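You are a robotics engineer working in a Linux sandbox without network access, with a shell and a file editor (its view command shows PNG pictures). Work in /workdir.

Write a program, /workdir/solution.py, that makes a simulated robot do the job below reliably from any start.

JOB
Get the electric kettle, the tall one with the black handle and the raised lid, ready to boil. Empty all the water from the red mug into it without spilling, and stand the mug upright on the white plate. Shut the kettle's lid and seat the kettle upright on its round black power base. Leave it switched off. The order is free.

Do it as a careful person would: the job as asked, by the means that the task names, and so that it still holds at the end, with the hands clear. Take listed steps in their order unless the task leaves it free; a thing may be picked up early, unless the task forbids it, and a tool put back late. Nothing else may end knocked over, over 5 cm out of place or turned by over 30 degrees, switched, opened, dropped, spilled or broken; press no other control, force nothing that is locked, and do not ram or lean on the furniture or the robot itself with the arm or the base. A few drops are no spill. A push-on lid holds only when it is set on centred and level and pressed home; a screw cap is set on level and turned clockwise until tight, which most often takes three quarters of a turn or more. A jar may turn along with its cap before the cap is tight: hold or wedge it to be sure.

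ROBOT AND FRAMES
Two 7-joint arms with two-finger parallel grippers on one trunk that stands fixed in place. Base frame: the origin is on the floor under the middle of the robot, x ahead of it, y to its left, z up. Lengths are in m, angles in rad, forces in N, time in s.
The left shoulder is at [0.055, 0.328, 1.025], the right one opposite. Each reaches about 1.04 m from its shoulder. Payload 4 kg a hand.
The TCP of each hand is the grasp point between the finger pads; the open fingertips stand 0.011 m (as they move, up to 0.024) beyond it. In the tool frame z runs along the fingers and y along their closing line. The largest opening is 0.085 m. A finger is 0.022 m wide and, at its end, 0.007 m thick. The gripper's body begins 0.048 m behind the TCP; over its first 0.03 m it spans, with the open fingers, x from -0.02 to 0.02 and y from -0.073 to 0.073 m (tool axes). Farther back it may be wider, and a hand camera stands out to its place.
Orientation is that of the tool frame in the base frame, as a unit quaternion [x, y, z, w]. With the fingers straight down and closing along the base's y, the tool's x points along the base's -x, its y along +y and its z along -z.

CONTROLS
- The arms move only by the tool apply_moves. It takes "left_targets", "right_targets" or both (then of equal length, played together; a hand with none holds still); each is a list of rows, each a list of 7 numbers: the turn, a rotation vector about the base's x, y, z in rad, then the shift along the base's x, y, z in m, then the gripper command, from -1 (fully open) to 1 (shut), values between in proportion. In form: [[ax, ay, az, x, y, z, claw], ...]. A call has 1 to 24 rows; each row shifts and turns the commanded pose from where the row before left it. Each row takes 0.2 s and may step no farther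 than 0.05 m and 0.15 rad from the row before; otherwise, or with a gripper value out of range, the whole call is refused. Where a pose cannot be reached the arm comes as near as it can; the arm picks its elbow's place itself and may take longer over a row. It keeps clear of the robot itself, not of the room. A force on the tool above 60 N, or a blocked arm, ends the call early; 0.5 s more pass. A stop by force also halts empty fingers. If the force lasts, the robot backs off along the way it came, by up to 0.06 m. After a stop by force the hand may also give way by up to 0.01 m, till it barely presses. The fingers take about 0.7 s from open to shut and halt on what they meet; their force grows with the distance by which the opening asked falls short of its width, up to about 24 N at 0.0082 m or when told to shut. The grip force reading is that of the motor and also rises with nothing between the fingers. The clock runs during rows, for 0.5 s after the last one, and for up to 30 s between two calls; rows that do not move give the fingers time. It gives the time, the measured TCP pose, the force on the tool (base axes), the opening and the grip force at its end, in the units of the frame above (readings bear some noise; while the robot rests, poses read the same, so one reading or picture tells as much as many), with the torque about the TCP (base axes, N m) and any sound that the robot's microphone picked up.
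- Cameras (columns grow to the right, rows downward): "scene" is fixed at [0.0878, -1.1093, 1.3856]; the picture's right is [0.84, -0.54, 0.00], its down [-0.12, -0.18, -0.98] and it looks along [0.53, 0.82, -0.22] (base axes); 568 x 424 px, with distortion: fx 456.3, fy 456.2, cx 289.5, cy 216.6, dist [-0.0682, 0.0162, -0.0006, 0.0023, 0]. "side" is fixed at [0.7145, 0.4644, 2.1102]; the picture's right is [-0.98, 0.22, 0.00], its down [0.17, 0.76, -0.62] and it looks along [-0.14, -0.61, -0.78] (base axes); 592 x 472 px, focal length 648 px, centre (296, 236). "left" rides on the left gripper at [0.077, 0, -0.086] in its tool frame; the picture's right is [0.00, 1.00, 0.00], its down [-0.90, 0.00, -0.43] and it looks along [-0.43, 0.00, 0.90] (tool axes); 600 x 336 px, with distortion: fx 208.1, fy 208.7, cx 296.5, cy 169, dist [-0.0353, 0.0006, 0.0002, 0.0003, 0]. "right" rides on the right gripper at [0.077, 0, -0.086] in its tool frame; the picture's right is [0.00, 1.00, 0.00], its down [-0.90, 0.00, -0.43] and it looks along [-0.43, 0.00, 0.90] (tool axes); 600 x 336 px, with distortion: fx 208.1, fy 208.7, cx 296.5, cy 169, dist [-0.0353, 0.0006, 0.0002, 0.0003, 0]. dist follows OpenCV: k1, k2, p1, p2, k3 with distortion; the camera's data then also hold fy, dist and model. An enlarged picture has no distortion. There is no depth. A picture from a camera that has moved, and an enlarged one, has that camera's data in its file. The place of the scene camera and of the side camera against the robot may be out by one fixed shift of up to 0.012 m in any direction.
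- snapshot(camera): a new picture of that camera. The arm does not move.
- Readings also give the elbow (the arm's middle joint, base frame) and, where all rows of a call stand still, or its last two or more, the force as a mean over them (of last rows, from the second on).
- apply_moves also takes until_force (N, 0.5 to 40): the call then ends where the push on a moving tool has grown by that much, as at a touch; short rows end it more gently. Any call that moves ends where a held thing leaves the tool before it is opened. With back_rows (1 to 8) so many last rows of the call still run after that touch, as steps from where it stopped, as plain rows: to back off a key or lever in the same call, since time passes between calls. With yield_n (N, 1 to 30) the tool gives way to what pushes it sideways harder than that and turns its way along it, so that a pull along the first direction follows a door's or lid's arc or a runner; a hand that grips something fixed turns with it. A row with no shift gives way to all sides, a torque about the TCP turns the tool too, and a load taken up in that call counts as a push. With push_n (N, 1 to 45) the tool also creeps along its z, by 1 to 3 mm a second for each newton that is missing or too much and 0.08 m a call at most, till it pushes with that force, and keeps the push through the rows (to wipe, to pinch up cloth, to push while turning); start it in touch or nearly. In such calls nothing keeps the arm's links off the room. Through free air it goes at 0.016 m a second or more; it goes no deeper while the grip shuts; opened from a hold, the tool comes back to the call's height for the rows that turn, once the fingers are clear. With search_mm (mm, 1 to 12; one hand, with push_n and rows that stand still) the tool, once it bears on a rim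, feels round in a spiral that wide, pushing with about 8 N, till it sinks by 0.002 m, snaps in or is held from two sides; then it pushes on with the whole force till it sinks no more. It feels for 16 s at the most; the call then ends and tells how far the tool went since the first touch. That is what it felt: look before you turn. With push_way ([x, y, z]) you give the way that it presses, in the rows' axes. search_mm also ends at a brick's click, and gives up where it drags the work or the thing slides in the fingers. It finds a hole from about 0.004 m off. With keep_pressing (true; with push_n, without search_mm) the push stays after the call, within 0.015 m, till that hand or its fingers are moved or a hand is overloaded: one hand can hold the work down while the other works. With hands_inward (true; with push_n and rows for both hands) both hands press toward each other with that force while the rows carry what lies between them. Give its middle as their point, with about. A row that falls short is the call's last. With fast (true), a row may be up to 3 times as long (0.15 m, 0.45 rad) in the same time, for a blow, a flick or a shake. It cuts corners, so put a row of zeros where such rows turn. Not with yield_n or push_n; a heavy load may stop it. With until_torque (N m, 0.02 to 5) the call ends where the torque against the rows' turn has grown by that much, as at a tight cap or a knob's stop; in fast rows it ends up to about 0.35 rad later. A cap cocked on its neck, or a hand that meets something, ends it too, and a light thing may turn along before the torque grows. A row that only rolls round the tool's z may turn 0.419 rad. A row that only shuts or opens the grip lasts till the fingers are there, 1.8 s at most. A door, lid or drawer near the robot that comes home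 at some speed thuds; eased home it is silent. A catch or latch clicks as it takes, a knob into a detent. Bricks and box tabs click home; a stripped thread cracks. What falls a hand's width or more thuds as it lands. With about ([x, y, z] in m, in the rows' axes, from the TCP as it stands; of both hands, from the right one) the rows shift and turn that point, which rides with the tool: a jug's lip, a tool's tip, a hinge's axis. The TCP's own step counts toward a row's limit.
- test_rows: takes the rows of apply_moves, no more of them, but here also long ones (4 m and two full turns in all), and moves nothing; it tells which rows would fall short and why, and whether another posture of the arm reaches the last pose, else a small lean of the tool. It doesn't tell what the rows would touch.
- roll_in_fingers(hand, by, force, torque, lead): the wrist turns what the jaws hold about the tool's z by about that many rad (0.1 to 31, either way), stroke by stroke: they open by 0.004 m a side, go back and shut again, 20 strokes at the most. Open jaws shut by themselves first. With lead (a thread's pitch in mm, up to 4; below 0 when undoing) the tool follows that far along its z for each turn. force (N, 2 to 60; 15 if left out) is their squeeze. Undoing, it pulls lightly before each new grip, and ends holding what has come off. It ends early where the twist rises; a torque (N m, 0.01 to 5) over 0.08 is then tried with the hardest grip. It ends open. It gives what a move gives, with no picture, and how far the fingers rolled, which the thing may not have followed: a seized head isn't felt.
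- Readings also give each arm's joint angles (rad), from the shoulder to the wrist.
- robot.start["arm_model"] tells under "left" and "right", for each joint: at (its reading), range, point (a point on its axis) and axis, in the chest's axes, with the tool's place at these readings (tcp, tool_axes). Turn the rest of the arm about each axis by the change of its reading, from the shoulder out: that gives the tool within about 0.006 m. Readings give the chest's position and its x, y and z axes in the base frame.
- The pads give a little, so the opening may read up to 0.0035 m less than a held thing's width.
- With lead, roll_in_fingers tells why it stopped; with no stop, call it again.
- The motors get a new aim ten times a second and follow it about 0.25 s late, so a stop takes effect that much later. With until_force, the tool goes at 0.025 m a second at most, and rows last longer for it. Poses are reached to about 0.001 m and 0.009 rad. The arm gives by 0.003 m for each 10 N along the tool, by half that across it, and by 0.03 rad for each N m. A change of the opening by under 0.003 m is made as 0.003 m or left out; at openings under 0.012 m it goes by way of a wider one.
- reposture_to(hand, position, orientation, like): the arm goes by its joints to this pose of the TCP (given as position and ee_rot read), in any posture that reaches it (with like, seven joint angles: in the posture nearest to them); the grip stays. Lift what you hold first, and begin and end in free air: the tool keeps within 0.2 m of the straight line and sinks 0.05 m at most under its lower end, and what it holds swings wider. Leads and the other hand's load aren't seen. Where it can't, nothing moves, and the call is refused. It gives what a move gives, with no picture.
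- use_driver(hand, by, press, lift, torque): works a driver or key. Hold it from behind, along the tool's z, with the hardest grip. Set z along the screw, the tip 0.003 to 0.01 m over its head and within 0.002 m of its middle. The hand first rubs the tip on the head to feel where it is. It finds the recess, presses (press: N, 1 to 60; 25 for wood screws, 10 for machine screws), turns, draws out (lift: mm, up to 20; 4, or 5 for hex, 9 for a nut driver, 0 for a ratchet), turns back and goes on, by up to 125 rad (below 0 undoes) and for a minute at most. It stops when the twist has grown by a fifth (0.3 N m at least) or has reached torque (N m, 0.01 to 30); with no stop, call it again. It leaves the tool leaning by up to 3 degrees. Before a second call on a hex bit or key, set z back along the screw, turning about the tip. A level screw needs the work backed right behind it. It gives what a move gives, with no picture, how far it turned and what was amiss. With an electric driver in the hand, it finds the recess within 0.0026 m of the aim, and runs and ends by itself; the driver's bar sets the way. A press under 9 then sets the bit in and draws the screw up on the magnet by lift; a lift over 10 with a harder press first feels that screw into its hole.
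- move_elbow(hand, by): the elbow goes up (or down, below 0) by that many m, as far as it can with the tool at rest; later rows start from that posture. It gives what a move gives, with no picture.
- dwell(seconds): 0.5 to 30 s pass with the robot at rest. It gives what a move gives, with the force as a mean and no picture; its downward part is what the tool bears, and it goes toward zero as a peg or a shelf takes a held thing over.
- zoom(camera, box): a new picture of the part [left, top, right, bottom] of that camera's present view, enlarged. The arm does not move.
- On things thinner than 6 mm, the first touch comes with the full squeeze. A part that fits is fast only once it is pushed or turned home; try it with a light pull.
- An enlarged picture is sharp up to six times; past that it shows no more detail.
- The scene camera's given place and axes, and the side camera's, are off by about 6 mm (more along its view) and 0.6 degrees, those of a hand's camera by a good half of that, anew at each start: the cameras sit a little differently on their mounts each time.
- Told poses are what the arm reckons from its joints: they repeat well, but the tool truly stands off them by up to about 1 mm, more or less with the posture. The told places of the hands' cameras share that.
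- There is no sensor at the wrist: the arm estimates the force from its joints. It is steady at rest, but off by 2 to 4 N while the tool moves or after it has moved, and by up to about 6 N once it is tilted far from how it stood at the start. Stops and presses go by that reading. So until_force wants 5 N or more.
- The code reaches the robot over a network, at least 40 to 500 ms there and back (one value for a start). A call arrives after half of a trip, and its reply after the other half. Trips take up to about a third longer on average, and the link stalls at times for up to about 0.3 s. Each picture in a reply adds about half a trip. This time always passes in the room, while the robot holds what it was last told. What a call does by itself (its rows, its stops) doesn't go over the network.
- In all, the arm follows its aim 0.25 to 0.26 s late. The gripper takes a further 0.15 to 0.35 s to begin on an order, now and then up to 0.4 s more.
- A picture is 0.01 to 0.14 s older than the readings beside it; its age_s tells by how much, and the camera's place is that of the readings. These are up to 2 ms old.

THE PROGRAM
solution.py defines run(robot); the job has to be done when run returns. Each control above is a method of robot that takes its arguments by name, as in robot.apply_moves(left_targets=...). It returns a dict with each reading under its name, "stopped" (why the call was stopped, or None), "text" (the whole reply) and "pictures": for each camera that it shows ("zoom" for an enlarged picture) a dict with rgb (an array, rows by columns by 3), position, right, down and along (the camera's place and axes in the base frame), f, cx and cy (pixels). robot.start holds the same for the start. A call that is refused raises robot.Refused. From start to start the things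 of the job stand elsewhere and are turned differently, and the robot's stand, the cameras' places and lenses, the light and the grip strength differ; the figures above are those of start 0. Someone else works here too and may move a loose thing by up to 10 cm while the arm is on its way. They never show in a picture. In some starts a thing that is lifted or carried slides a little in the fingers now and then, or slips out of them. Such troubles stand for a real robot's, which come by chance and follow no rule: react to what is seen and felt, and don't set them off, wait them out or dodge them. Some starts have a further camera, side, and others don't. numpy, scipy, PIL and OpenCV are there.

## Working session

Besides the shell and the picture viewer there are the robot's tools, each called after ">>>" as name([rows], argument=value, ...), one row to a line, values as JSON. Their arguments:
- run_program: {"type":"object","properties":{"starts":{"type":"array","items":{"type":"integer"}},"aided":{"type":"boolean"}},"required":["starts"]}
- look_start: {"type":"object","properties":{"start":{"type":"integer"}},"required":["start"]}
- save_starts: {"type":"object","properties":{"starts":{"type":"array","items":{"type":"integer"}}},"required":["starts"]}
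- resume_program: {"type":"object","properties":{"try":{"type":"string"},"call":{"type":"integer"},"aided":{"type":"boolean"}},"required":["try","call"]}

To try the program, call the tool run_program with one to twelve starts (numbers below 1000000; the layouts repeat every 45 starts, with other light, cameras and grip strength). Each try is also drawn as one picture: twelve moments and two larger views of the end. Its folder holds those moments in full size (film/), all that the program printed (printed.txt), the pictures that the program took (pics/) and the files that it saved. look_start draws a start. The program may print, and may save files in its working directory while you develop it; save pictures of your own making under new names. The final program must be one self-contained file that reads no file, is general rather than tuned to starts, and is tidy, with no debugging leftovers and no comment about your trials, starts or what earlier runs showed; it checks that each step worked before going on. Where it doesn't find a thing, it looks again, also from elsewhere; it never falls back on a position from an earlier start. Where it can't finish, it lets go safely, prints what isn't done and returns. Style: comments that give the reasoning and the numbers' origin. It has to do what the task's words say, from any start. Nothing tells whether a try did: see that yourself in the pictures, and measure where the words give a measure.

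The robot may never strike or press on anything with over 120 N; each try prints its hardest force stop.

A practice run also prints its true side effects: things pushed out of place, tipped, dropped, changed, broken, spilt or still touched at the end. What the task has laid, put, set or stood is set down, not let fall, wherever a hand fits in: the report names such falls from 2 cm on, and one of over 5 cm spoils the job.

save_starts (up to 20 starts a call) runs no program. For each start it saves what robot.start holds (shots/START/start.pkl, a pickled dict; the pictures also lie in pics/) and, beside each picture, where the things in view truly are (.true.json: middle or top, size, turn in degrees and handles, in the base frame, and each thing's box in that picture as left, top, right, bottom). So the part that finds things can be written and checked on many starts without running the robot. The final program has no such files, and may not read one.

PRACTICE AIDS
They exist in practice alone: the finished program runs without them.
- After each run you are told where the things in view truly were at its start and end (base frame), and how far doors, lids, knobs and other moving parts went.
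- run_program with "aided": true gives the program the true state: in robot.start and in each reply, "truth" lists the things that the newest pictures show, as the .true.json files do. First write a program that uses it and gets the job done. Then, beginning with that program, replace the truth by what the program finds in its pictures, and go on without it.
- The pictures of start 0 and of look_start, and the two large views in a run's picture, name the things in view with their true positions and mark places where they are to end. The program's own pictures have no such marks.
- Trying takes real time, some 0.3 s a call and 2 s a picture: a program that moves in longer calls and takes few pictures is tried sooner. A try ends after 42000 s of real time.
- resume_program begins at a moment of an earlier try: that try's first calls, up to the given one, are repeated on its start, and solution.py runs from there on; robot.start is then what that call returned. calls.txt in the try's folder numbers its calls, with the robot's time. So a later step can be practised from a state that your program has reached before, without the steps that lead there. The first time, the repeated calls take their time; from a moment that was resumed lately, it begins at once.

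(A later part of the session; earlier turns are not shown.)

```bash
cd /workdir; mkdir -p dev; cat > dev/tab.py <<'E'
import json,glob,pickle,numpy as np
def truth(s):
    T={}
    for f in glob.glob(f'/workdir/shots/{s}/pics/*.true.json'):
        for t in json.load(open(f))['things']: T[t['name']]=t
    return T
if __name__=='__main__':
  for s in range(60):
    T=truth(s); d=pickle.load(open(f'shots/{s}/start.pkl','rb'))
    m,k,p,b,l=[T.get(n) for n in ['mug','electric kettle','side plate','kettle base','kettle lid']]
    print(s,'M',m['centre'],m['yaw'],m['size'],'K',k['centre'],k['yaw'],k['size'],'P',p['centre'][:2],p['size'][0],'B',b['centre'][:2],b['yaw'],l['now'],'side' in d['pictures'])
  for s in range(60):
    d=pickle.load(open(f'shots/{s}/start.pkl','rb'));T=truth(s)
    print(s,d['right_position'],d['chest position'],d['pictures']['scene']['position'],d['pictures']['scene']['along'],d['pictures']['scene']['f'],d['pictures']['scene']['rgb'].shape,d['pictures']['right']['f'],d['pictures']['right']['rgb'].shape,T['screw dish']['centre'] if 'screw dish' in T else None, T['screw dish']['yaw'] if 'screw dish' in T else None)
E
python3 dev/tab.py
```

```text
0 M [0.496, -0.259, 0.967] 126.0 [0.116, 0.078, 0.095] K [0.629, -0.089, 1.031] -170.0 [0.2, 0.133, 0.221] P [0.567, -0.514] 0.2 B [0.828, -0.568] -83.0 81.9 True
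1 M [0.465, -0.202, 0.967] -165.0 [0.116, 0.078, 0.095] K [0.538, -0.034, 1.031] -167.0 [0.2, 0.133, 0.221] P [0.511, -0.388] 0.2 B [0.713, -0.412] -131.0 81.9 True
2 M [0.543, -0.176, 0.967] -28.0 [0.116, 0.078, 0.095] K [0.538, 0.02, 1.031] 153.0 [0.2, 0.133, 0.221] P [0.563, -0.471] 0.2 B [0.68, -0.615] 130.0 81.9 True
3 M [0.489, -0.213, 0.967] -20.0 [0.116, 0.078, 0.095] K [0.609, 0.007, 1.031] 162.0 [0.2, 0.133, 0.221] P [0.496, -0.469] 0.2 B [0.759, -0.49] -14.0 81.9 True
4 M [0.572, -0.25, 0.967] -84.0 [0.116, 0.078, 0.095] K [0.579, -0.048, 1.031] 23.0 [0.2, 0.133, 0.221] P [0.569, -0.555] 0.2 B [0.793, -0.346] 169.0 81.9 True
5 M [0.619, -0.161, 0.967] -86.0 [0.116, 0.078, 0.095] K [0.615, 0.065, 1.031] 80.0 [0.2, 0.133, 0.221] P [0.636, -0.393] 0.2 B [0.939, -0.388] 7.0 81.9 True
6 M [0.55, -0.27, 0.967] -6.0 [0.116, 0.078, 0.095] K [0.596, -0.041, 1.031] 20.0 [0.2, 0.133, 0.221] P [0.534, -0.458] 0.2 B [0.767, -0.614] -64.0 81.9 True
7 M [0.452, -0.404, 0.967] -141.0 [0.116, 0.078, 0.095] K [0.594, -0.093, 1.031] 73.0 [0.2, 0.133, 0.221] P [0.524, -0.624] 0.2 B [0.733, -0.362] 87.0 81.9 True
8 M [0.457, -0.471, 0.967] -138.0 [0.116, 0.078, 0.095] K [0.512, -0.254, 1.031] 5.0 [0.2, 0.133, 0.221] P [0.436, -0.734] 0.2 B [0.76, -0.835] -96.0 81.9 True
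9 M [0.517, -0.263, 0.967] 3.0 [0.116, 0.078, 0.095] K [0.58, -0.013, 1.031] -105.0 [0.2, 0.133, 0.221] P [0.557, -0.507] 0.2 B [0.803, -0.379] 3.0 81.9 True
10 M [0.52, -0.185, 0.967] 25.0 [0.116, 0.078, 0.095] K [0.631, -0.018, 1.031] 14.0 [0.2, 0.133, 0.221] P [0.552, -0.497] 0.2 B [0.788, -0.521] -150.0 81.9 True
11 M [0.504, -0.21, 0.967] -122.0 [0.116, 0.078, 0.095] K [0.645, 0.008, 1.031] 113.0 [0.2, 0.133, 0.221] P [0.552, -0.466] 0.2 B [0.84, -0.334] -107.0 81.9 True
12 M [0.535, -0.203, 0.967] 15.0 [0.116, 0.078, 0.095] K [0.572, 0.028, 1.031] 159.0 [0.2, 0.133, 0.221] P [0.56, -0.478] 0.2 B [0.806, -0.522] -145.0 81.9 True
13 M [0.53, -0.262, 0.967] -95.0 [0.116, 0.078, 0.095] K [0.552, -0.035, 1.031] -94.0 [0.2, 0.133, 0.221] P [0.514, -0.522] 0.2 B [0.711, -0.387] 100.0 81.9 True
14 M [0.53, -0.234, 0.967] 147.0 [0.116, 0.078, 0.095] K [0.535, -0.002, 1.031] 159.0 [0.2, 0.133, 0.221] P [0.603, -0.442] 0.2 B [0.931, -0.565] -90.0 81.9 True
15 M [0.444, -0.227, 0.967] 90.0 [0.116, 0.078, 0.095] K [0.606, 0.004, 1.031] 123.0 [0.2, 0.133, 0.221] P [0.476, -0.476] 0.2 B [0.765, -0.332] 55.0 81.9 True
16 M [0.552, -0.259, 0.967] 108.0 [0.116, 0.078, 0.095] K [0.557, -0.046, 1.031] 124.0 [0.2, 0.133, 0.221] P [0.547, -0.462] 0.2 B [0.795, -0.531] -31.0 81.9 True
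17 M [0.526, -0.25, 0.967] -62.0 [0.116, 0.078, 0.095] K [0.616, 0.002, 1.031] 140.0 [0.2, 0.133, 0.221] P [0.564, -0.495] 0.2 B [0.826, -0.559] -102.0 81.9 True
18 M [0.601, -0.254, 0.967] 49.0 [0.116, 0.078, 0.095] K [0.647, -0.017, 1.031] 9.0 [0.2, 0.133, 0.221] P [0.71, -0.486] 0.2 B [0.841, -0.248] 116.0 81.9 True
19 M [0.544, -0.287, 0.967] -5.0 [0.116, 0.078, 0.095] K [0.598, -0.077, 1.031] -45.0 [0.2, 0.133, 0.221] P [0.549, -0.519] 0.2 B [0.881, -0.627] -78.0 81.9 True
20 M [0.568, -0.279, 0.967] 70.0 [0.116, 0.078, 0.095] K [0.58, 0.011, 1.031] -7.0 [0.2, 0.133, 0.221] P [0.579, -0.531] 0.2 B [0.774, -0.38] 108.0 81.9 True
21 M [0.485, -0.31, 0.967] 175.0 [0.116, 0.078, 0.095] K [0.596, -0.032, 1.031] -83.0 [0.2, 0.133, 0.221] P [0.566, -0.551] 0.2 B [0.907, -0.599] -85.0 81.9 True
22 M [0.669, -0.156, 0.967] 78.0 [0.116, 0.078, 0.095] K [0.642, 0.051, 1.031] 78.0 [0.2, 0.133, 0.221] P [0.622, -0.338] 0.2 B [0.891, -0.393] -70.0 81.9 True
23 M [0.531, -0.365, 0.967] 129.0 [0.116, 0.078, 0.095] K [0.613, -0.04, 1.031] -107.0 [0.2, 0.133, 0.221] P [0.648, -0.597] 0.2 B [0.815, -0.404] 160.0 81.9 True
24 M [0.469, -0.261, 0.967] 103.0 [0.116, 0.078, 0.095] K [0.615, -0.066, 1.031] 29.0 [0.2, 0.133, 0.221] P [0.511, -0.579] 0.2 B [0.798, -0.621] 169.0 81.9 True
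25 M [0.462, -0.013, 0.967] 88.0 [0.116, 0.078, 0.095] K [0.603, -0.025, 1.031] -88.0 [0.2, 0.133, 0.221] P [0.521, -0.491] 0.2 B [0.786, -0.505] 177.0 81.9 True
26 M [0.501, -0.221, 0.967] 42.0 [0.116, 0.078, 0.095] K [0.581, 0.011, 1.031] -87.0 [0.2, 0.133, 0.221] P [0.501, -0.494] 0.2 B [0.762, -0.548] -74.0 81.9 True
27 M [0.485, -0.198, 0.967] 102.0 [0.116, 0.078, 0.095] K [0.588, 0.015, 1.031] 172.0 [0.2, 0.133, 0.221] P [0.515, -0.518] 0.2 B [0.72, -0.473] 2.0 81.9 True
28 M [0.601, -0.159, 0.967] 20.0 [0.116, 0.078, 0.095] K [0.666, 0.061, 1.031] 74.0 [0.2, 0.133, 0.221] P [0.647, -0.356] 0.2 B [0.909, -0.503] 101.0 81.9 True
29 M [0.508, -0.347, 0.967] 65.0 [0.116, 0.078, 0.095] K [0.581, -0.121, 1.031] -16.0 [0.2, 0.133, 0.221] P [0.552, -0.643] 0.2 B [0.797, -0.486] 140.0 81.9 True
30 M [0.673, -0.142, 0.967] -99.0 [0.116, 0.078, 0.095] K [0.675, 0.06, 1.031] -10.0 [0.2, 0.133, 0.221] P [0.638, -0.405] 0.2 B [0.885, -0.441] 148.0 81.9 True
31 M [0.619, -0.193, 0.967] -14.0 [0.116, 0.078, 0.095] K [0.643, 0.055, 1.031] -96.0 [0.2, 0.133, 0.221] P [0.648, -0.395] 0.2 B [0.898, -0.369] 124.0 81.9 True
32 M [0.53, -0.248, 0.967] -90.0 [0.116, 0.078, 0.095] K [0.538, -0.097, 1.031] -174.0 [0.2, 0.133, 0.221] P [0.567, -0.429] 0.2 B [0.794, -0.502] -16.0 81.9 True
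33 M [0.466, -0.186, 0.967] 50.0 [0.116, 0.078, 0.095] K [0.593, 0.024, 1.031] -173.0 [0.2, 0.133, 0.221] P [0.5, -0.511] 0.2 B [0.787, -0.55] 7.0 81.9 True
34 M [0.653, -0.193, 0.967] -16.0 [0.116, 0.078, 0.095] K [0.65, 0.052, 1.031] 138.0 [0.2, 0.133, 0.221] P [0.636, -0.492] 0.2 B [0.932, -0.375] -173.0 81.9 True
35 M [0.541, -0.249, 0.967] 34.0 [0.116, 0.078, 0.095] K [0.565, -0.058, 1.031] 88.0 [0.2, 0.133, 0.221] P [0.554, -0.455] 0.2 B [0.831, -0.542] -112.0 81.9 True
36 M [0.653, -0.181, 0.967] 131.0 [0.116, 0.078, 0.095] K [0.638, 0.042, 1.031] -120.0 [0.2, 0.133, 0.221] P [0.682, -0.476] 0.2 B [0.825, -0.451] 118.0 81.9 True
37 M [0.709, -0.194, 0.968] 94.0 [0.116, 0.078, 0.095] K [0.571, -0.188, 1.031] 96.0 [0.2, 0.133, 0.221] P [0.612, -0.656] 0.2 B [0.895, -0.474] -92.0 81.9 True
38 M [0.46, -0.284, 0.967] -174.0 [0.116, 0.078, 0.095] K [0.586, -0.038, 1.031] -101.0 [0.2, 0.133, 0.221] P [0.615, -0.582] 0.2 B [0.721, -0.261] -135.0 81.9 True
39 M [0.457, -0.091, 0.967] -90.0 [0.116, 0.078, 0.095] K [0.58, -0.012, 1.031] -90.0 [0.2, 0.133, 0.221] P [0.509, -0.326] 0.2 B [0.756, -0.326] 66.0 81.9 True
40 M [0.623, -0.159, 0.967] -82.0 [0.116, 0.078, 0.095] K [0.648, 0.027, 1.031] -24.0 [0.2, 0.133, 0.221] P [0.649, -0.387] 0.2 B [0.882, -0.363] 151.0 81.9 True
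41 M [0.617, -0.152, 0.967] 19.0 [0.116, 0.078, 0.095] K [0.637, 0.018, 1.031] -180.0 [0.2, 0.133, 0.221] P [0.654, -0.366] 0.2 B [0.937, -0.31] 163.0 81.9 True
42 M [0.489, -0.332, 0.967] -162.0 [0.116, 0.078, 0.095] K [0.558, -0.108, 1.031] 39.0 [0.2, 0.133, 0.221] P [0.52, -0.52] 0.2 B [0.745, -0.583] -43.0 81.9 True
43 M [0.564, -0.224, 0.967] 8.0 [0.116, 0.078, 0.095] K [0.575, -0.028, 1.031] 166.0 [0.2, 0.133, 0.221] P [0.561, -0.501] 0.2 B [0.843, -0.541] -177.0 81.9 True
44 M [0.53, -0.248, 0.967] -90.0 [0.116, 0.078, 0.095] K [0.651, -0.052, 1.031] 47.0 [0.2, 0.133, 0.221] P [0.55, -0.439] 0.2 B [0.788, -0.52] 27.0 81.9 True
45 M [0.496, -0.259, 0.967] 126.0 [0.116, 0.078, 0.095] K [0.629, -0.089, 1.031] -170.0 [0.2, 0.133, 0.221] P [0.567, -0.514] 0.2 B [0.828, -0.568] -83.0 81.9 True
46 M [0.465, -0.202, 0.967] -165.0 [0.116, 0.078, 0.095] K [0.538, -0.034, 1.031] -167.0 [0.2, 0.133, 0.221] P [0.511, -0.388] 0.2 B [0.702, -0.398] -123.0 81.9 True
47 M [0.543, -0.176, 0.967] -28.0 [0.116, 0.078, 0.095] K [0.538, 0.02, 1.031] 153.0 [0.2, 0.133, 0.221] P [0.563, -0.471] 0.2 B [0.679, -0.621] 129.0 81.9 True
48 M [0.489, -0.213, 0.967] -20.0 [0.116, 0.078, 0.095] K [0.609, 0.007, 1.031] 162.0 [0.2, 0.133, 0.221] P [0.496, -0.469] 0.2 B [0.759, -0.49] -14.0 81.9 True
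49 M [0.572, -0.25, 0.967] -84.0 [0.116, 0.078, 0.095] K [0.579, -0.048, 1.031] 23.0 [0.2, 0.133, 0.221] P [0.569, -0.555] 0.2 B [0.793, -0.346] 169.0 81.9 True
50 M [0.619, -0.161, 0.967] -86.0 [0.116, 0.078, 0.095] K [0.615, 0.065, 1.031] 80.0 [0.2, 0.133, 0.221] P [0.636, -0.393] 0.2 B [0.939, -0.388] 7.0 81.9 True
51 M [0.55, -0.27, 0.967] -6.0 [0.116, 0.078, 0.095] K [0.596, -0.041, 1.031] 20.0 [0.2, 0.133, 0.221] P [0.534, -0.458] 0.2 B [0.767, -0.614] -64.0 81.9 True
52 M [0.452, -0.404, 0.967] -141.0 [0.116, 0.078, 0.095] K [0.594, -0.093, 1.031] 73.0 [0.2, 0.133, 0.221] P [0.524, -0.624] 0.2 B [0.736, -0.369] 91.0 81.9 True
53 M [0.457, -0.471, 0.967] -138.0 [0.116, 0.078, 0.095] K [0.512, -0.254, 1.031] 5.0 [0.2, 0.133, 0.221] P [0.436, -0.734] 0.2 B [0.76, -0.835] -96.0 81.9 True
54 M [0.517, -0.263, 0.967] 3.0 [0.116, 0.078, 0.095] K [0.58, -0.013, 1.031] -105.0 [0.2, 0.133, 0.221] P [0.557, -0.507] 0.2 B [0.803, -0.379] 3.0 81.9 True
55 M [0.52, -0.185, 0.967] 25.0 [0.116, 0.078, 0.095] K [0.631, -0.018, 1.031] 14.0 [0.2, 0.133, 0.221] P [0.552, -0.497] 0.2 B [0.788, -0.521] -150.0 81.9 True
56 M [0.504, -0.21, 0.967] -122.0 [0.116, 0.078, 0.095] K [0.645, 0.008, 1.031] 113.0 [0.2, 0.133, 0.221] P [0.552, -0.466] 0.2 B [0.84, -0.334] -107.0 81.9 True
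57 M [0.535, -0.203, 0.967] 15.0 [0.116, 0.078, 0.095] K [0.572, 0.028, 1.031] 159.0 [0.2, 0.133, 0.221] P [0.56, -0.478] 0.2 B [0.806, -0.522] -145.0 81.9 True
58 M [0.53, -0.262, 0.967] -95.0 [0.116, 0.078, 0.095] K [0.552, -0.035, 1.031] -94.0 [0.2, 0.133, 0.221] P [0.514, -0.522] 0.2 B [0.711, -0.387] 99.0 81.9 True
59 M [0.53, -0.234, 0.967] 147.0 [0.116, 0.078, 0.095] K [0.535, -0.002, 1.031] 159.0 [0.2, 0.133, 0.221] P [0.603, -0.442] 0.2 B [0.931, -0.565] -90.0 81.9 True
0 [0.3733, -0.3353, 1.1292] [0.0002, -0.0, 1.0248] [ 0.0878 -1.1093  1.3856] [ 0.528   0.8213 -0.216 ] 456.3 (424, 568, 3) 208.1 (336, 600, 3) [0.72, 0.32, 0.933] -90.0
1 [0.3739, -0.3357, 1.1291] [0.0, -0.0001, 1.0248] [ 0.6502 -0.2749  2.221 ] [-0.1163  0.0912 -0.989 ] 382.2 (424, 568, 3) 208.1 (336, 600, 3) [0.67, 0.37, 0.933] -90.0
2 [0.3736, -0.3356, 1.1291] [0.0002, 0.0001, 1.0248] [ 0.3237 -0.3829  2.2703] [ 0.1976  0.1906 -0.9616] 492.3 (424, 568, 3) 208.1 (336, 600, 3) [0.72, 0.37, 0.933] -90.0
3 [0.3736, -0.3355, 1.1293] [0.0, 0.0001, 1.0247] [0.7821 1.162  1.7398] [-0.1831 -0.9064 -0.3807] 534.9 (424, 568, 3) 208.1 (336, 600, 3) [0.67, 0.37, 0.933] -90.0
4 [0.3739, -0.3354, 1.1295] [0.0001, 0.0, 1.0249] [ 0.124  -0.9977  1.5723] [ 0.4626  0.7763 -0.4282] 389.7 (424, 568, 3) 208.1 (336, 600, 3) [0.72, 0.32, 0.933] -90.0
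5 [0.3736, -0.3355, 1.1289] [-0.0, -0.0003, 1.0249] [0.8667 0.0398 2.2202] [-0.2586 -0.1458 -0.9549] 485.9 (424, 568, 3) 208.1 (336, 600, 3) None None
6 [0.3734, -0.3354, 1.1293] [0.0, 0.0, 1.0247] [ 0.7716 -0.3234  2.299 ] [-0.1646  0.0914 -0.9821] 379.2 (424, 568, 3) 208.1 (336, 600, 3) [0.72, 0.32, 0.933] -90.0
7 [0.3735, -0.3355, 1.1291] [0.0, 0.0, 1.0246] [-0.3437 -0.7223  1.4667] [ 0.8391  0.4619 -0.2875] 440.5 (424, 568, 3) 208.1 (336, 600, 3) [0.67, 0.27, 0.933] -90.0
8 [0.3737, -0.3352, 1.1299] [0.0, -0.0, 1.0248] [-0.1543 -1.1103  1.6845] [ 0.6371  0.6056 -0.4768] 442.5 (424, 568, 3) 208.1 (336, 600, 3) None None
9 [0.374, -0.3349, 1.1295] [-0.0001, -0.0001, 1.025] [0.3439 0.7924 1.4991] [ 0.1583 -0.9635 -0.2158] 534.9 (424, 568, 3) 208.1 (336, 600, 3) [0.72, 0.37, 0.933] -90.0
10 [0.3738, -0.3357, 1.1295] [0.0, 0.0001, 1.0249] [0.5255 1.1617 1.785 ] [ 0.0195 -0.9207 -0.3897] 534.9 (424, 568, 3) 208.1 (336, 600, 3) [0.72, 0.37, 0.933] -90.0
11 [0.3744, -0.3357, 1.1294] [0.0002, 0.0, 1.0247] [ 0.9207 -0.3024  2.1437] [-0.3047  0.1286 -0.9437] 391.2 (424, 568, 3) 208.1 (336, 600, 3) [0.72, 0.37, 0.933] -90.0
12 [0.3737, -0.3359, 1.1294] [0.0001, -0.0001, 1.0248] [ 0.6023 -0.0025  2.2936] [-0.0642 -0.1557 -0.9857] 534.9 (424, 568, 3) 208.1 (336, 600, 3) [0.72, 0.37, 0.933] -90.0
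13 [0.3739, -0.3351, 1.1291] [0.0001, 0.0, 1.0247] [ 0.8179 -0.1171  2.1998] [-0.3051 -0.0155 -0.9522] 516.0 (424, 568, 3) 208.1 (336, 600, 3) [0.67, 0.32, 0.933] -90.0
14 [0.3731, -0.3346, 1.1296] [0.0001, -0.0, 1.0246] [ 0.8037 -0.5683  2.2451] [-0.1883  0.2592 -0.9473] 322.1 (424, 568, 3) 208.1 (336, 600, 3) [0.72, 0.37, 0.933] -90.0
15 [0.3738, -0.3352, 1.1293] [0.0, -0.0001, 1.0248] [0.8441 1.0571 1.7472] [-0.2408 -0.88   -0.4095] 534.9 (424, 568, 3) 208.1 (336, 600, 3) [0.67, 0.37, 0.933] -90.0
16 [0.374, -0.3351, 1.1297] [-0.0001, -0.0001, 1.0248] [ 0.664  -0.0833  2.2954] [-0.1212 -0.1194 -0.9854] 518.6 (424, 568, 3) 208.1 (336, 600, 3) [0.72, 0.32, 0.933] -90.0
17 [0.3739, -0.3354, 1.1293] [-0.0002, 0.0001, 1.0248] [0.4975 1.2259 1.5916] [ 0.0641 -0.9669 -0.2469] 534.9 (424, 568, 3) 208.1 (336, 600, 3) [0.72, 0.37, 0.933] -90.0
18 [0.3745, -0.3356, 1.1293] [0.0001, -0.0001, 1.0247] [ 0.4326 -0.1433  2.2078] [ 0.1569 -0.0394 -0.9868] 504.1 (424, 568, 3) 208.1 (336, 600, 3) None None
19 [0.3734, -0.3354, 1.1293] [0.0002, -0.0001, 1.0248] [-1.0124 -0.9757  1.6248] [ 0.8662  0.4364 -0.2434] 534.9 (424, 568, 3) 208.1 (336, 600, 3) [0.72, 0.32, 0.933] -90.0
20 [0.3736, -0.335, 1.1293] [-0.0, -0.0001, 1.0248] [0.8716 0.7344 1.6094] [-0.3832 -0.8364 -0.392 ] 520.2 (424, 568, 3) 208.1 (336, 600, 3) [0.72, 0.37, 0.933] -90.0
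21 [0.3747, -0.3354, 1.1293] [-0.0, -0.0, 1.0247] [ 0.193  -0.2033  2.2593] [ 0.3263  0.048  -0.944 ] 485.2 (424, 568, 3) 208.1 (336, 600, 3) [0.67, 0.32, 0.933] -90.0
22 [0.3735, -0.3345, 1.129] [0.0001, 0.0002, 1.0249] [ 0.202  -0.9615  1.4138] [ 0.5352  0.8083 -0.2454] 437.8 (424, 568, 3) 208.1 (336, 600, 3) None None
23 [0.3737, -0.3355, 1.1293] [-0.0001, 0.0, 1.0248] [ 0.4437 -0.0266  2.2537] [ 0.0872 -0.165  -0.9824] 455.0 (424, 568, 3) 208.1 (336, 600, 3) [0.72, 0.32, 0.933] -90.0
24 [0.3738, -0.335, 1.1298] [-0.0, 0.0001, 1.0247] [0.5992 0.8638 1.5659] [-0.0858 -0.9329 -0.3497] 492.6 (424, 568, 3) 208.1 (336, 600, 3) [0.67, 0.32, 0.933] -90.0
25 [0.3741, -0.3356, 1.1294] [-0.0, -0.0001, 1.0247] [-0.5588 -0.9323  1.5854] [ 0.7916  0.5345 -0.296 ] 534.9 (424, 568, 3) 208.1 (336, 600, 3) [0.67, 0.37, 0.933] -90.0
26 [0.3737, -0.3351, 1.1293] [-0.0, 0.0001, 1.0248] [0.3725 0.8409 1.5875] [ 0.0935 -0.9378 -0.3344] 534.9 (424, 568, 3) 208.1 (336, 600, 3) [0.67, 0.37, 0.933] -90.0
27 [0.3739, -0.3353, 1.1285] [0.0, 0.0, 1.0249] [0.5622 0.8353 1.449 ] [-0.0838 -0.9701 -0.2279] 479.4 (424, 568, 3) 208.1 (336, 600, 3) [0.67, 0.37, 0.933] -90.0
28 [0.3736, -0.3357, 1.1288] [0.0, 0.0001, 1.0247] [ 0.8111 -0.4231  2.2442] [-0.1717  0.1924 -0.9662] 336.3 (424, 568, 3) 208.1 (336, 600, 3) None None
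29 [0.3734, -0.3357, 1.1295] [0.0001, 0.0001, 1.0247] [ 0.0103 -1.0718  1.4489] [ 0.5899  0.7495 -0.3006] 409.5 (424, 568, 3) 208.1 (336, 600, 3) None None
30 [0.374, -0.3355, 1.1297] [0.0001, -0.0001, 1.0246] [0.9571 0.8625 1.4931] [-0.3803 -0.8979 -0.2217] 507.5 (424, 568, 3) 208.1 (336, 600, 3) None None
31 [0.3732, -0.335, 1.1288] [-0.0001, -0.0001, 1.0248] [0.3998 1.1557 1.6945] [ 0.1591 -0.9259 -0.3425] 534.9 (424, 568, 3) 208.1 (336, 600, 3) None None
32 [0.3733, -0.3356, 1.1293] [-0.0001, 0.0, 1.0249] [ 0.5835 -0.2777  2.2797] [-0.0029  0.0915 -0.9958] 382.7 (424, 568, 3) 208.1 (336, 600, 3) [0.72, 0.32, 0.933] -90.0
33 [0.3731, -0.3354, 1.129] [-0.0001, -0.0, 1.0248] [ 0.6145 -0.2347  2.3025] [-0.0517  0.0387 -0.9979] 390.7 (424, 568, 3) 208.1 (336, 600, 3) [0.67, 0.37, 0.933] -90.0
34 [0.3734, -0.3359, 1.1293] [-0.0, 0.0001, 1.025] [0.7758 0.2574 2.1576] [-0.1503 -0.3435 -0.927 ] 530.7 (424, 568, 3) 208.1 (336, 600, 3) None None
35 [0.3741, -0.3352, 1.1293] [-0.0, 0.0001, 1.0248] [3.5650e-01 9.0000e-04 2.2663e+00] [ 0.2051 -0.1892 -0.9603] 431.6 (424, 568, 3) 208.1 (336, 600, 3) [0.72, 0.32, 0.933] -90.0
36 [0.3735, -0.3363, 1.1291] [-0.0, -0.0, 1.0248] [0.1914 1.0769 1.6494] [ 0.2927 -0.9025 -0.3158] 534.9 (424, 568, 3) 208.1 (336, 600, 3) None None
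37 [0.3739, -0.3353, 1.1298] [-0.0, 0.0001, 1.0247] [ 0.2233 -1.1666  1.3809] [ 0.4428  0.8615 -0.2486] 388.5 (424, 568, 3) 208.1 (336, 600, 3) None None
38 [0.3736, -0.3351, 1.1293] [0.0002, 0.0001, 1.0248] [ 0.6338 -0.0483  2.2669] [-0.1071 -0.1184 -0.9872] 534.9 (424, 568, 3) 208.1 (336, 600, 3) [0.67, 0.32, 0.933] -90.0
39 [0.3733, -0.3354, 1.1291] [0.0, 0.0002, 1.0247] [0.4233 0.9202 1.4305] [ 0.0454 -0.9854 -0.1643] 534.9 (424, 568, 3) 208.1 (336, 600, 3) [0.67, 0.37, 0.933] -90.0
40 [0.3737, -0.3352, 1.1294] [0.0, -0.0, 1.0248] [0.5396 0.2794 2.159 ] [ 0.0398 -0.3934 -0.9185] 534.9 (424, 568, 3) 208.1 (336, 600, 3) None None
41 [0.3733, -0.3351, 1.1291] [-0.0, 0.0001, 1.0249] [0.6847 0.2349 2.1737] [-0.0691 -0.3255 -0.943 ] 534.9 (424, 568, 3) 208.1 (336, 600, 3) None None
42 [0.3733, -0.3359, 1.1295] [0.0, 0.0001, 1.0249] [-0.3388 -0.7127  1.509 ] [ 0.8313  0.4612 -0.3101] 450.2 (424, 568, 3) 208.1 (336, 600, 3) [0.67, 0.27, 0.933] -90.0
43 [0.3743, -0.3361, 1.1293] [0.0, 0.0001, 1.0247] [0.6728 0.1166 2.2654] [-0.1175 -0.288  -0.9504] 534.9 (424, 568, 3) 208.1 (336, 600, 3) [0.72, 0.32, 0.933] -90.0
44 [0.3732, -0.3355, 1.1291] [-0.0001, 0.0002, 1.0249] [-0.2166 -0.7621  1.5394] [ 0.8042  0.4817 -0.3481] 448.1 (424, 568, 3) 208.1 (336, 600, 3) [0.72, 0.32, 0.933] -90.0
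45 [0.3736, -0.3352, 1.1293] [0.0001, -0.0, 1.0249] [ 0.6076 -0.2703  2.3096] [-0.0345  0.0161 -0.9993] 534.9 (424, 568, 3) 208.1 (336, 600, 3) [0.72, 0.32, 0.933] -90.0
46 [0.3733, -0.336, 1.1297] [0.0, 0.0, 1.0249] [ 0.6439 -0.2761  2.2079] [-0.1088  0.0929 -0.9897] 374.1 (424, 568, 3) 208.1 (336, 600, 3) [0.67, 0.37, 0.933] -90.0
47 [0.3735, -0.335, 1.1286] [-0.0, -0.0001, 1.0248] [ 0.4676 -0.2859  2.3053] [ 0.0485  0.0939 -0.9944] 526.2 (424, 568, 3) 208.1 (336, 600, 3) [0.72, 0.37, 0.933] -90.0
48 [0.3736, -0.3357, 1.1294] [0.0, -0.0001, 1.0246] [0.4997 0.8932 1.5006] [ 0.0502 -0.9699 -0.2383] 534.9 (424, 568, 3) 208.1 (336, 600, 3) [0.67, 0.37, 0.933] -90.0
49 [0.3737, -0.3355, 1.1295] [0.0, 0.0001, 1.0248] [5.5430e-01 1.1000e-03 2.2294e+00] [-0.0465 -0.2053 -0.9776] 534.9 (424, 568, 3) 208.1 (336, 600, 3) [0.72, 0.32, 0.933] -90.0
50 [0.3737, -0.3354, 1.1292] [-0.0001, -0.0, 1.0248] [ 0.8753 -0.4368  2.1648] [-0.2264  0.2595 -0.9388] 335.8 (424, 568, 3) 208.1 (336, 600, 3) None None
51 [0.3733, -0.3353, 1.1293] [-0.0, -0.0, 1.0248] [-0.9698 -1.1017  1.6113] [ 0.8546  0.4654 -0.2304] 534.9 (424, 568, 3) 208.1 (336, 600, 3) [0.72, 0.32, 0.933] -90.0
52 [0.3734, -0.3355, 1.1294] [0.0001, 0.0, 1.0248] [ 0.2855 -0.4896  2.2009] [ 0.2172  0.2312 -0.9483] 506.9 (424, 568, 3) 208.1 (336, 600, 3) [0.67, 0.27, 0.933] -90.0
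53 [0.3733, -0.3352, 1.1287] [-0.0001, -0.0, 1.0248] [ 0.1729 -0.888   2.1679] [ 0.3164  0.3769 -0.8705] 482.8 (424, 568, 3) 208.1 (336, 600, 3) None None
54 [0.3738, -0.3351, 1.1293] [-0.0, -0.0, 1.0248] [0.4964 0.774  1.6225] [ 0.0306 -0.9211 -0.3881] 534.9 (424, 568, 3) 208.1 (336, 600, 3) [0.72, 0.37, 0.933] -90.0
55 [0.3731, -0.3353, 1.1286] [-0.0, 0.0001, 1.0249] [ 0.732  -0.3266  2.2747] [-0.1244  0.1149 -0.9856] 373.4 (424, 568, 3) 208.1 (336, 600, 3) [0.72, 0.37, 0.933] -90.0
56 [0.3739, -0.3358, 1.1293] [-0.0001, 0.0002, 1.0248] [ 0.1105 -0.9535  1.4518] [ 0.5255  0.7889 -0.3187] 390.1 (424, 568, 3) 208.1 (336, 600, 3) [0.72, 0.37, 0.933] -90.0
57 [0.3736, -0.3351, 1.1292] [0.0001, 0.0001, 1.0247] [ 0.5953 -0.2403  2.2995] [-0.0459  0.0433 -0.998 ] 367.8 (424, 568, 3) 208.1 (336, 600, 3) [0.72, 0.37, 0.933] -90.0
58 [0.3742, -0.3355, 1.1296] [-0.0, -0.0001, 1.0248] [ 0.7886 -0.4156  2.1733] [-0.2754  0.2275 -0.934 ] 379.9 (424, 568, 3) 208.1 (336, 600, 3) [0.67, 0.32, 0.933] -90.0
59 [0.3737, -0.3354, 1.1293] [-0.0001, -0.0, 1.0248] [ 0.8559 -0.4861  2.2651] [-0.2181  0.203  -0.9546] 324.3 (424, 568, 3) 208.1 (336, 600, 3) [0.72, 0.37, 0.933] -90.0
```

```bash
cd /workdir; cat > dev/mont.py <<'E'
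import sys,cv2,numpy as np
def mont(files,out,cols,scale=1.0,labels=None):
    ims=[]
    for i,f in enumerate(files):
        im=cv2.imread(f) if isinstance(f,str) else f.copy()
        if scale!=1: im=cv2.resize(im,None,fx=scale,fy=scale,interpolation=cv2.INTER_AREA if scale<1 else cv2.INTER_CUBIC)
        if labels: cv2.putText(im,str(labels[i]),(5,20),0,0.7,(0,255,255),2)
        ims.append(im)
    h=max(i.shape[0] for i in ims);w=max(i.shape[1] for i in ims)
    rows=(len(ims)+cols-1)//cols
    M=np.zeros((rows*h,cols*w,3),np.uint8)
    for i,im in enumerate(ims):
        M[i//cols*h:i//cols*h+im.shape[0],i%cols*w:i%cols*w+im.shape[1]]=im
    cv2.imwrite(out,M)
if __name__=='__main__':
    cam=sys.argv[1]; ss=eval(sys.argv[2])
    mont([f'/workdir/shots/{s}/pics/000_{cam}.png' for s in ss],sys.argv[3],int(sys.argv[4]),float(sys.argv[5]),list(ss))
E
mkdir -p v; python3 dev/mont.py scene "range(1,13)" v/a.png 3 1; python3 dev/mont.py side "range(1,13)" v/b.png 4 0.8
```

```text
(no output)
```

View /workdir/v/a.png

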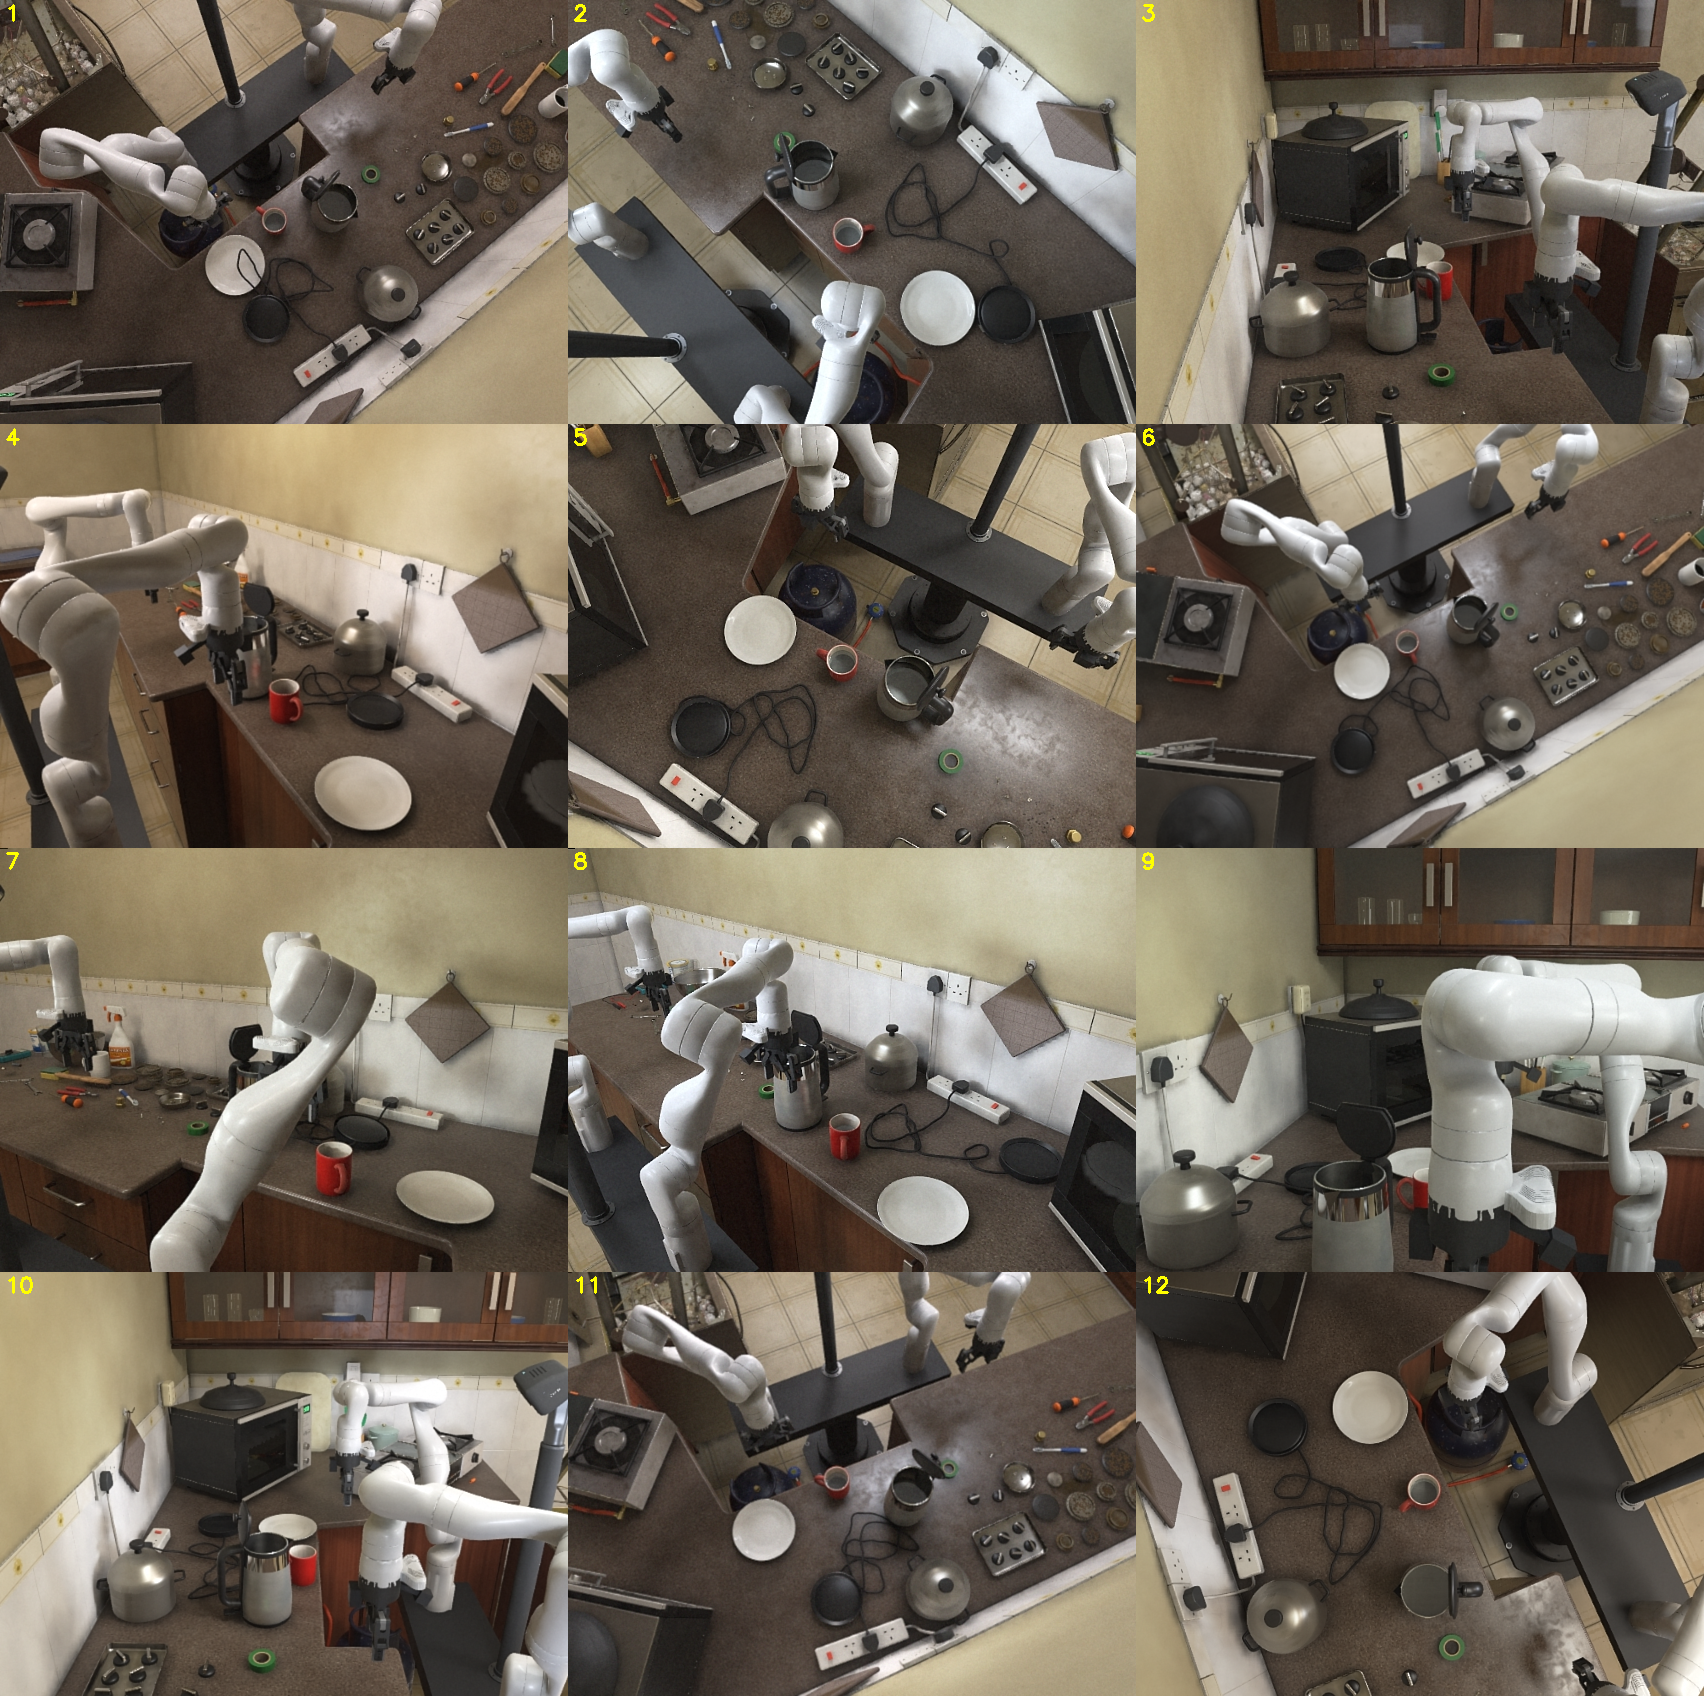

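View /workdir/v/b.png

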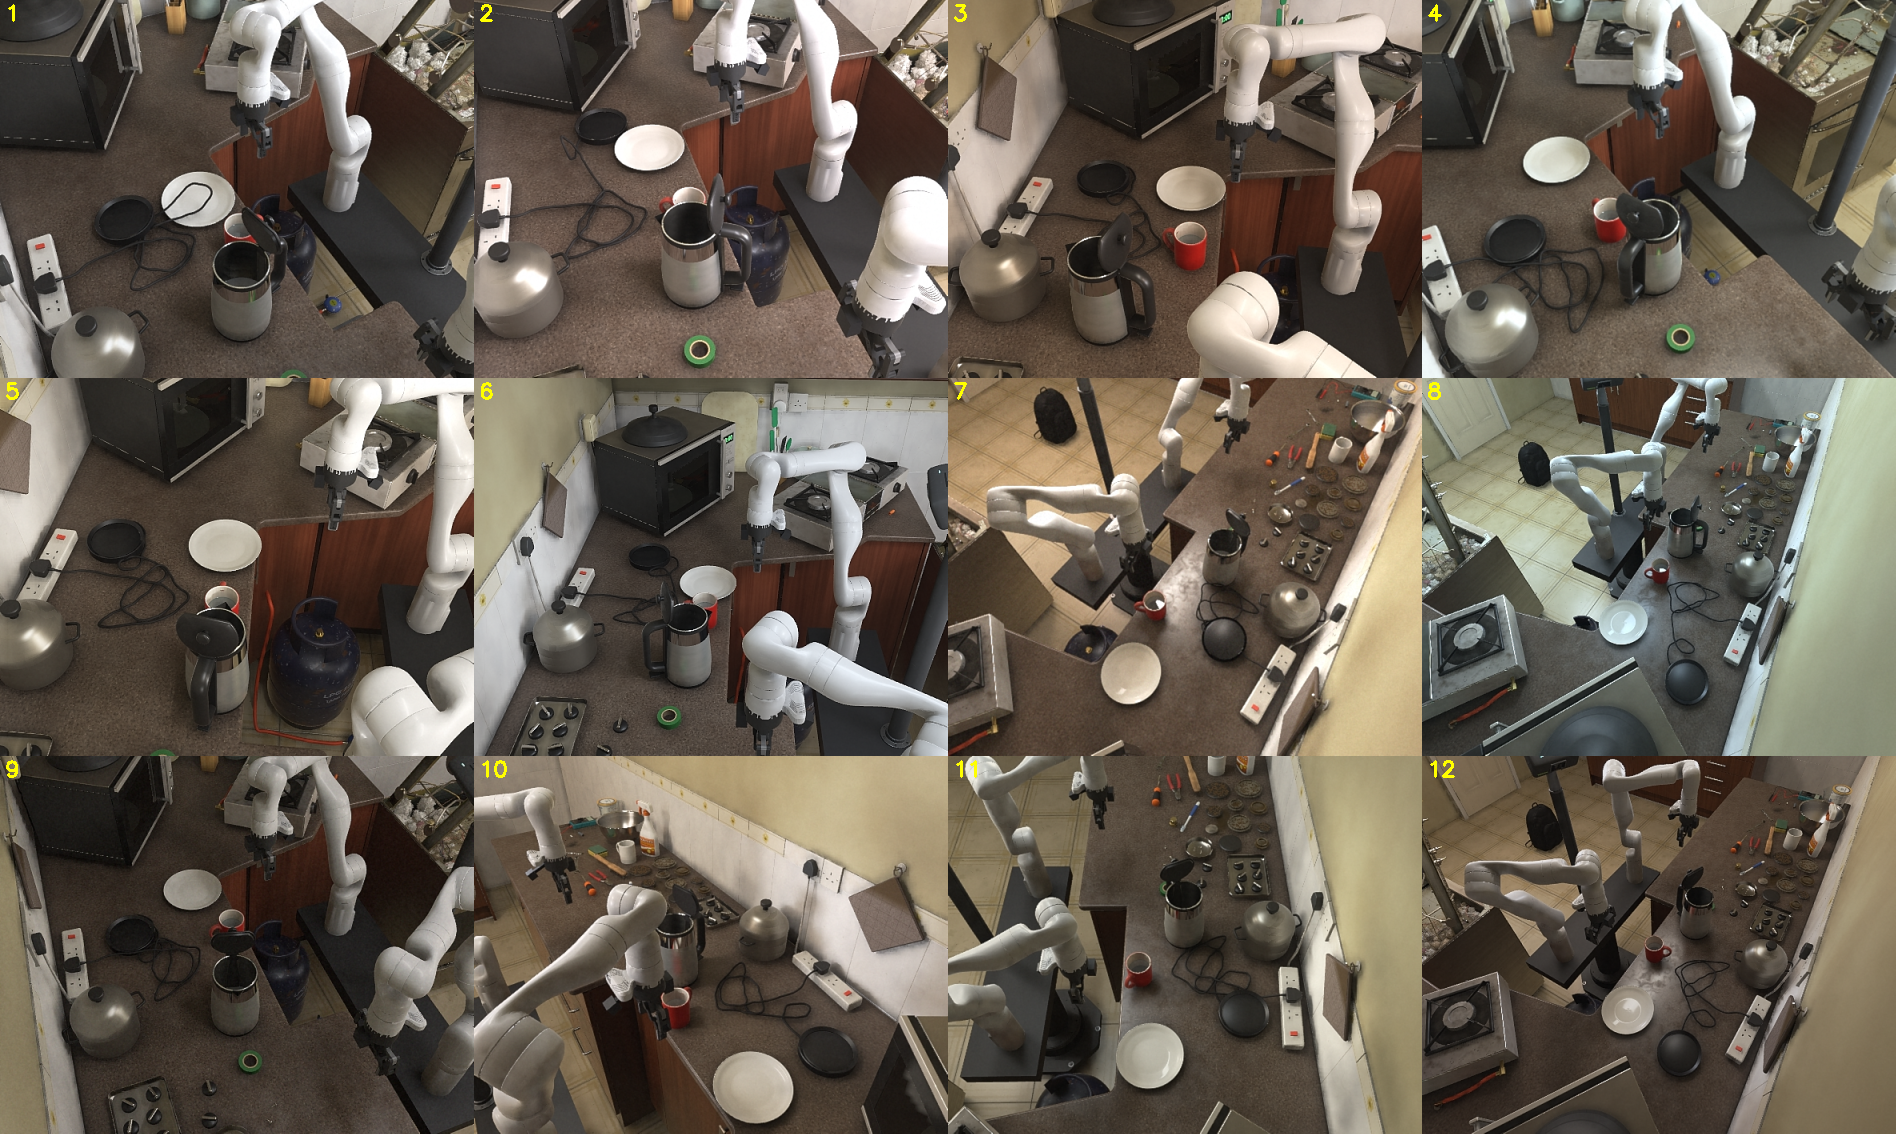

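```bash
cd /workdir; python3 dev/mont.py side "range(13,29)" v/a.png 4 0.8; python3 dev/mont.py side "range(29,45)" v/b.png 4 0.8
```

```text
(no output)
```

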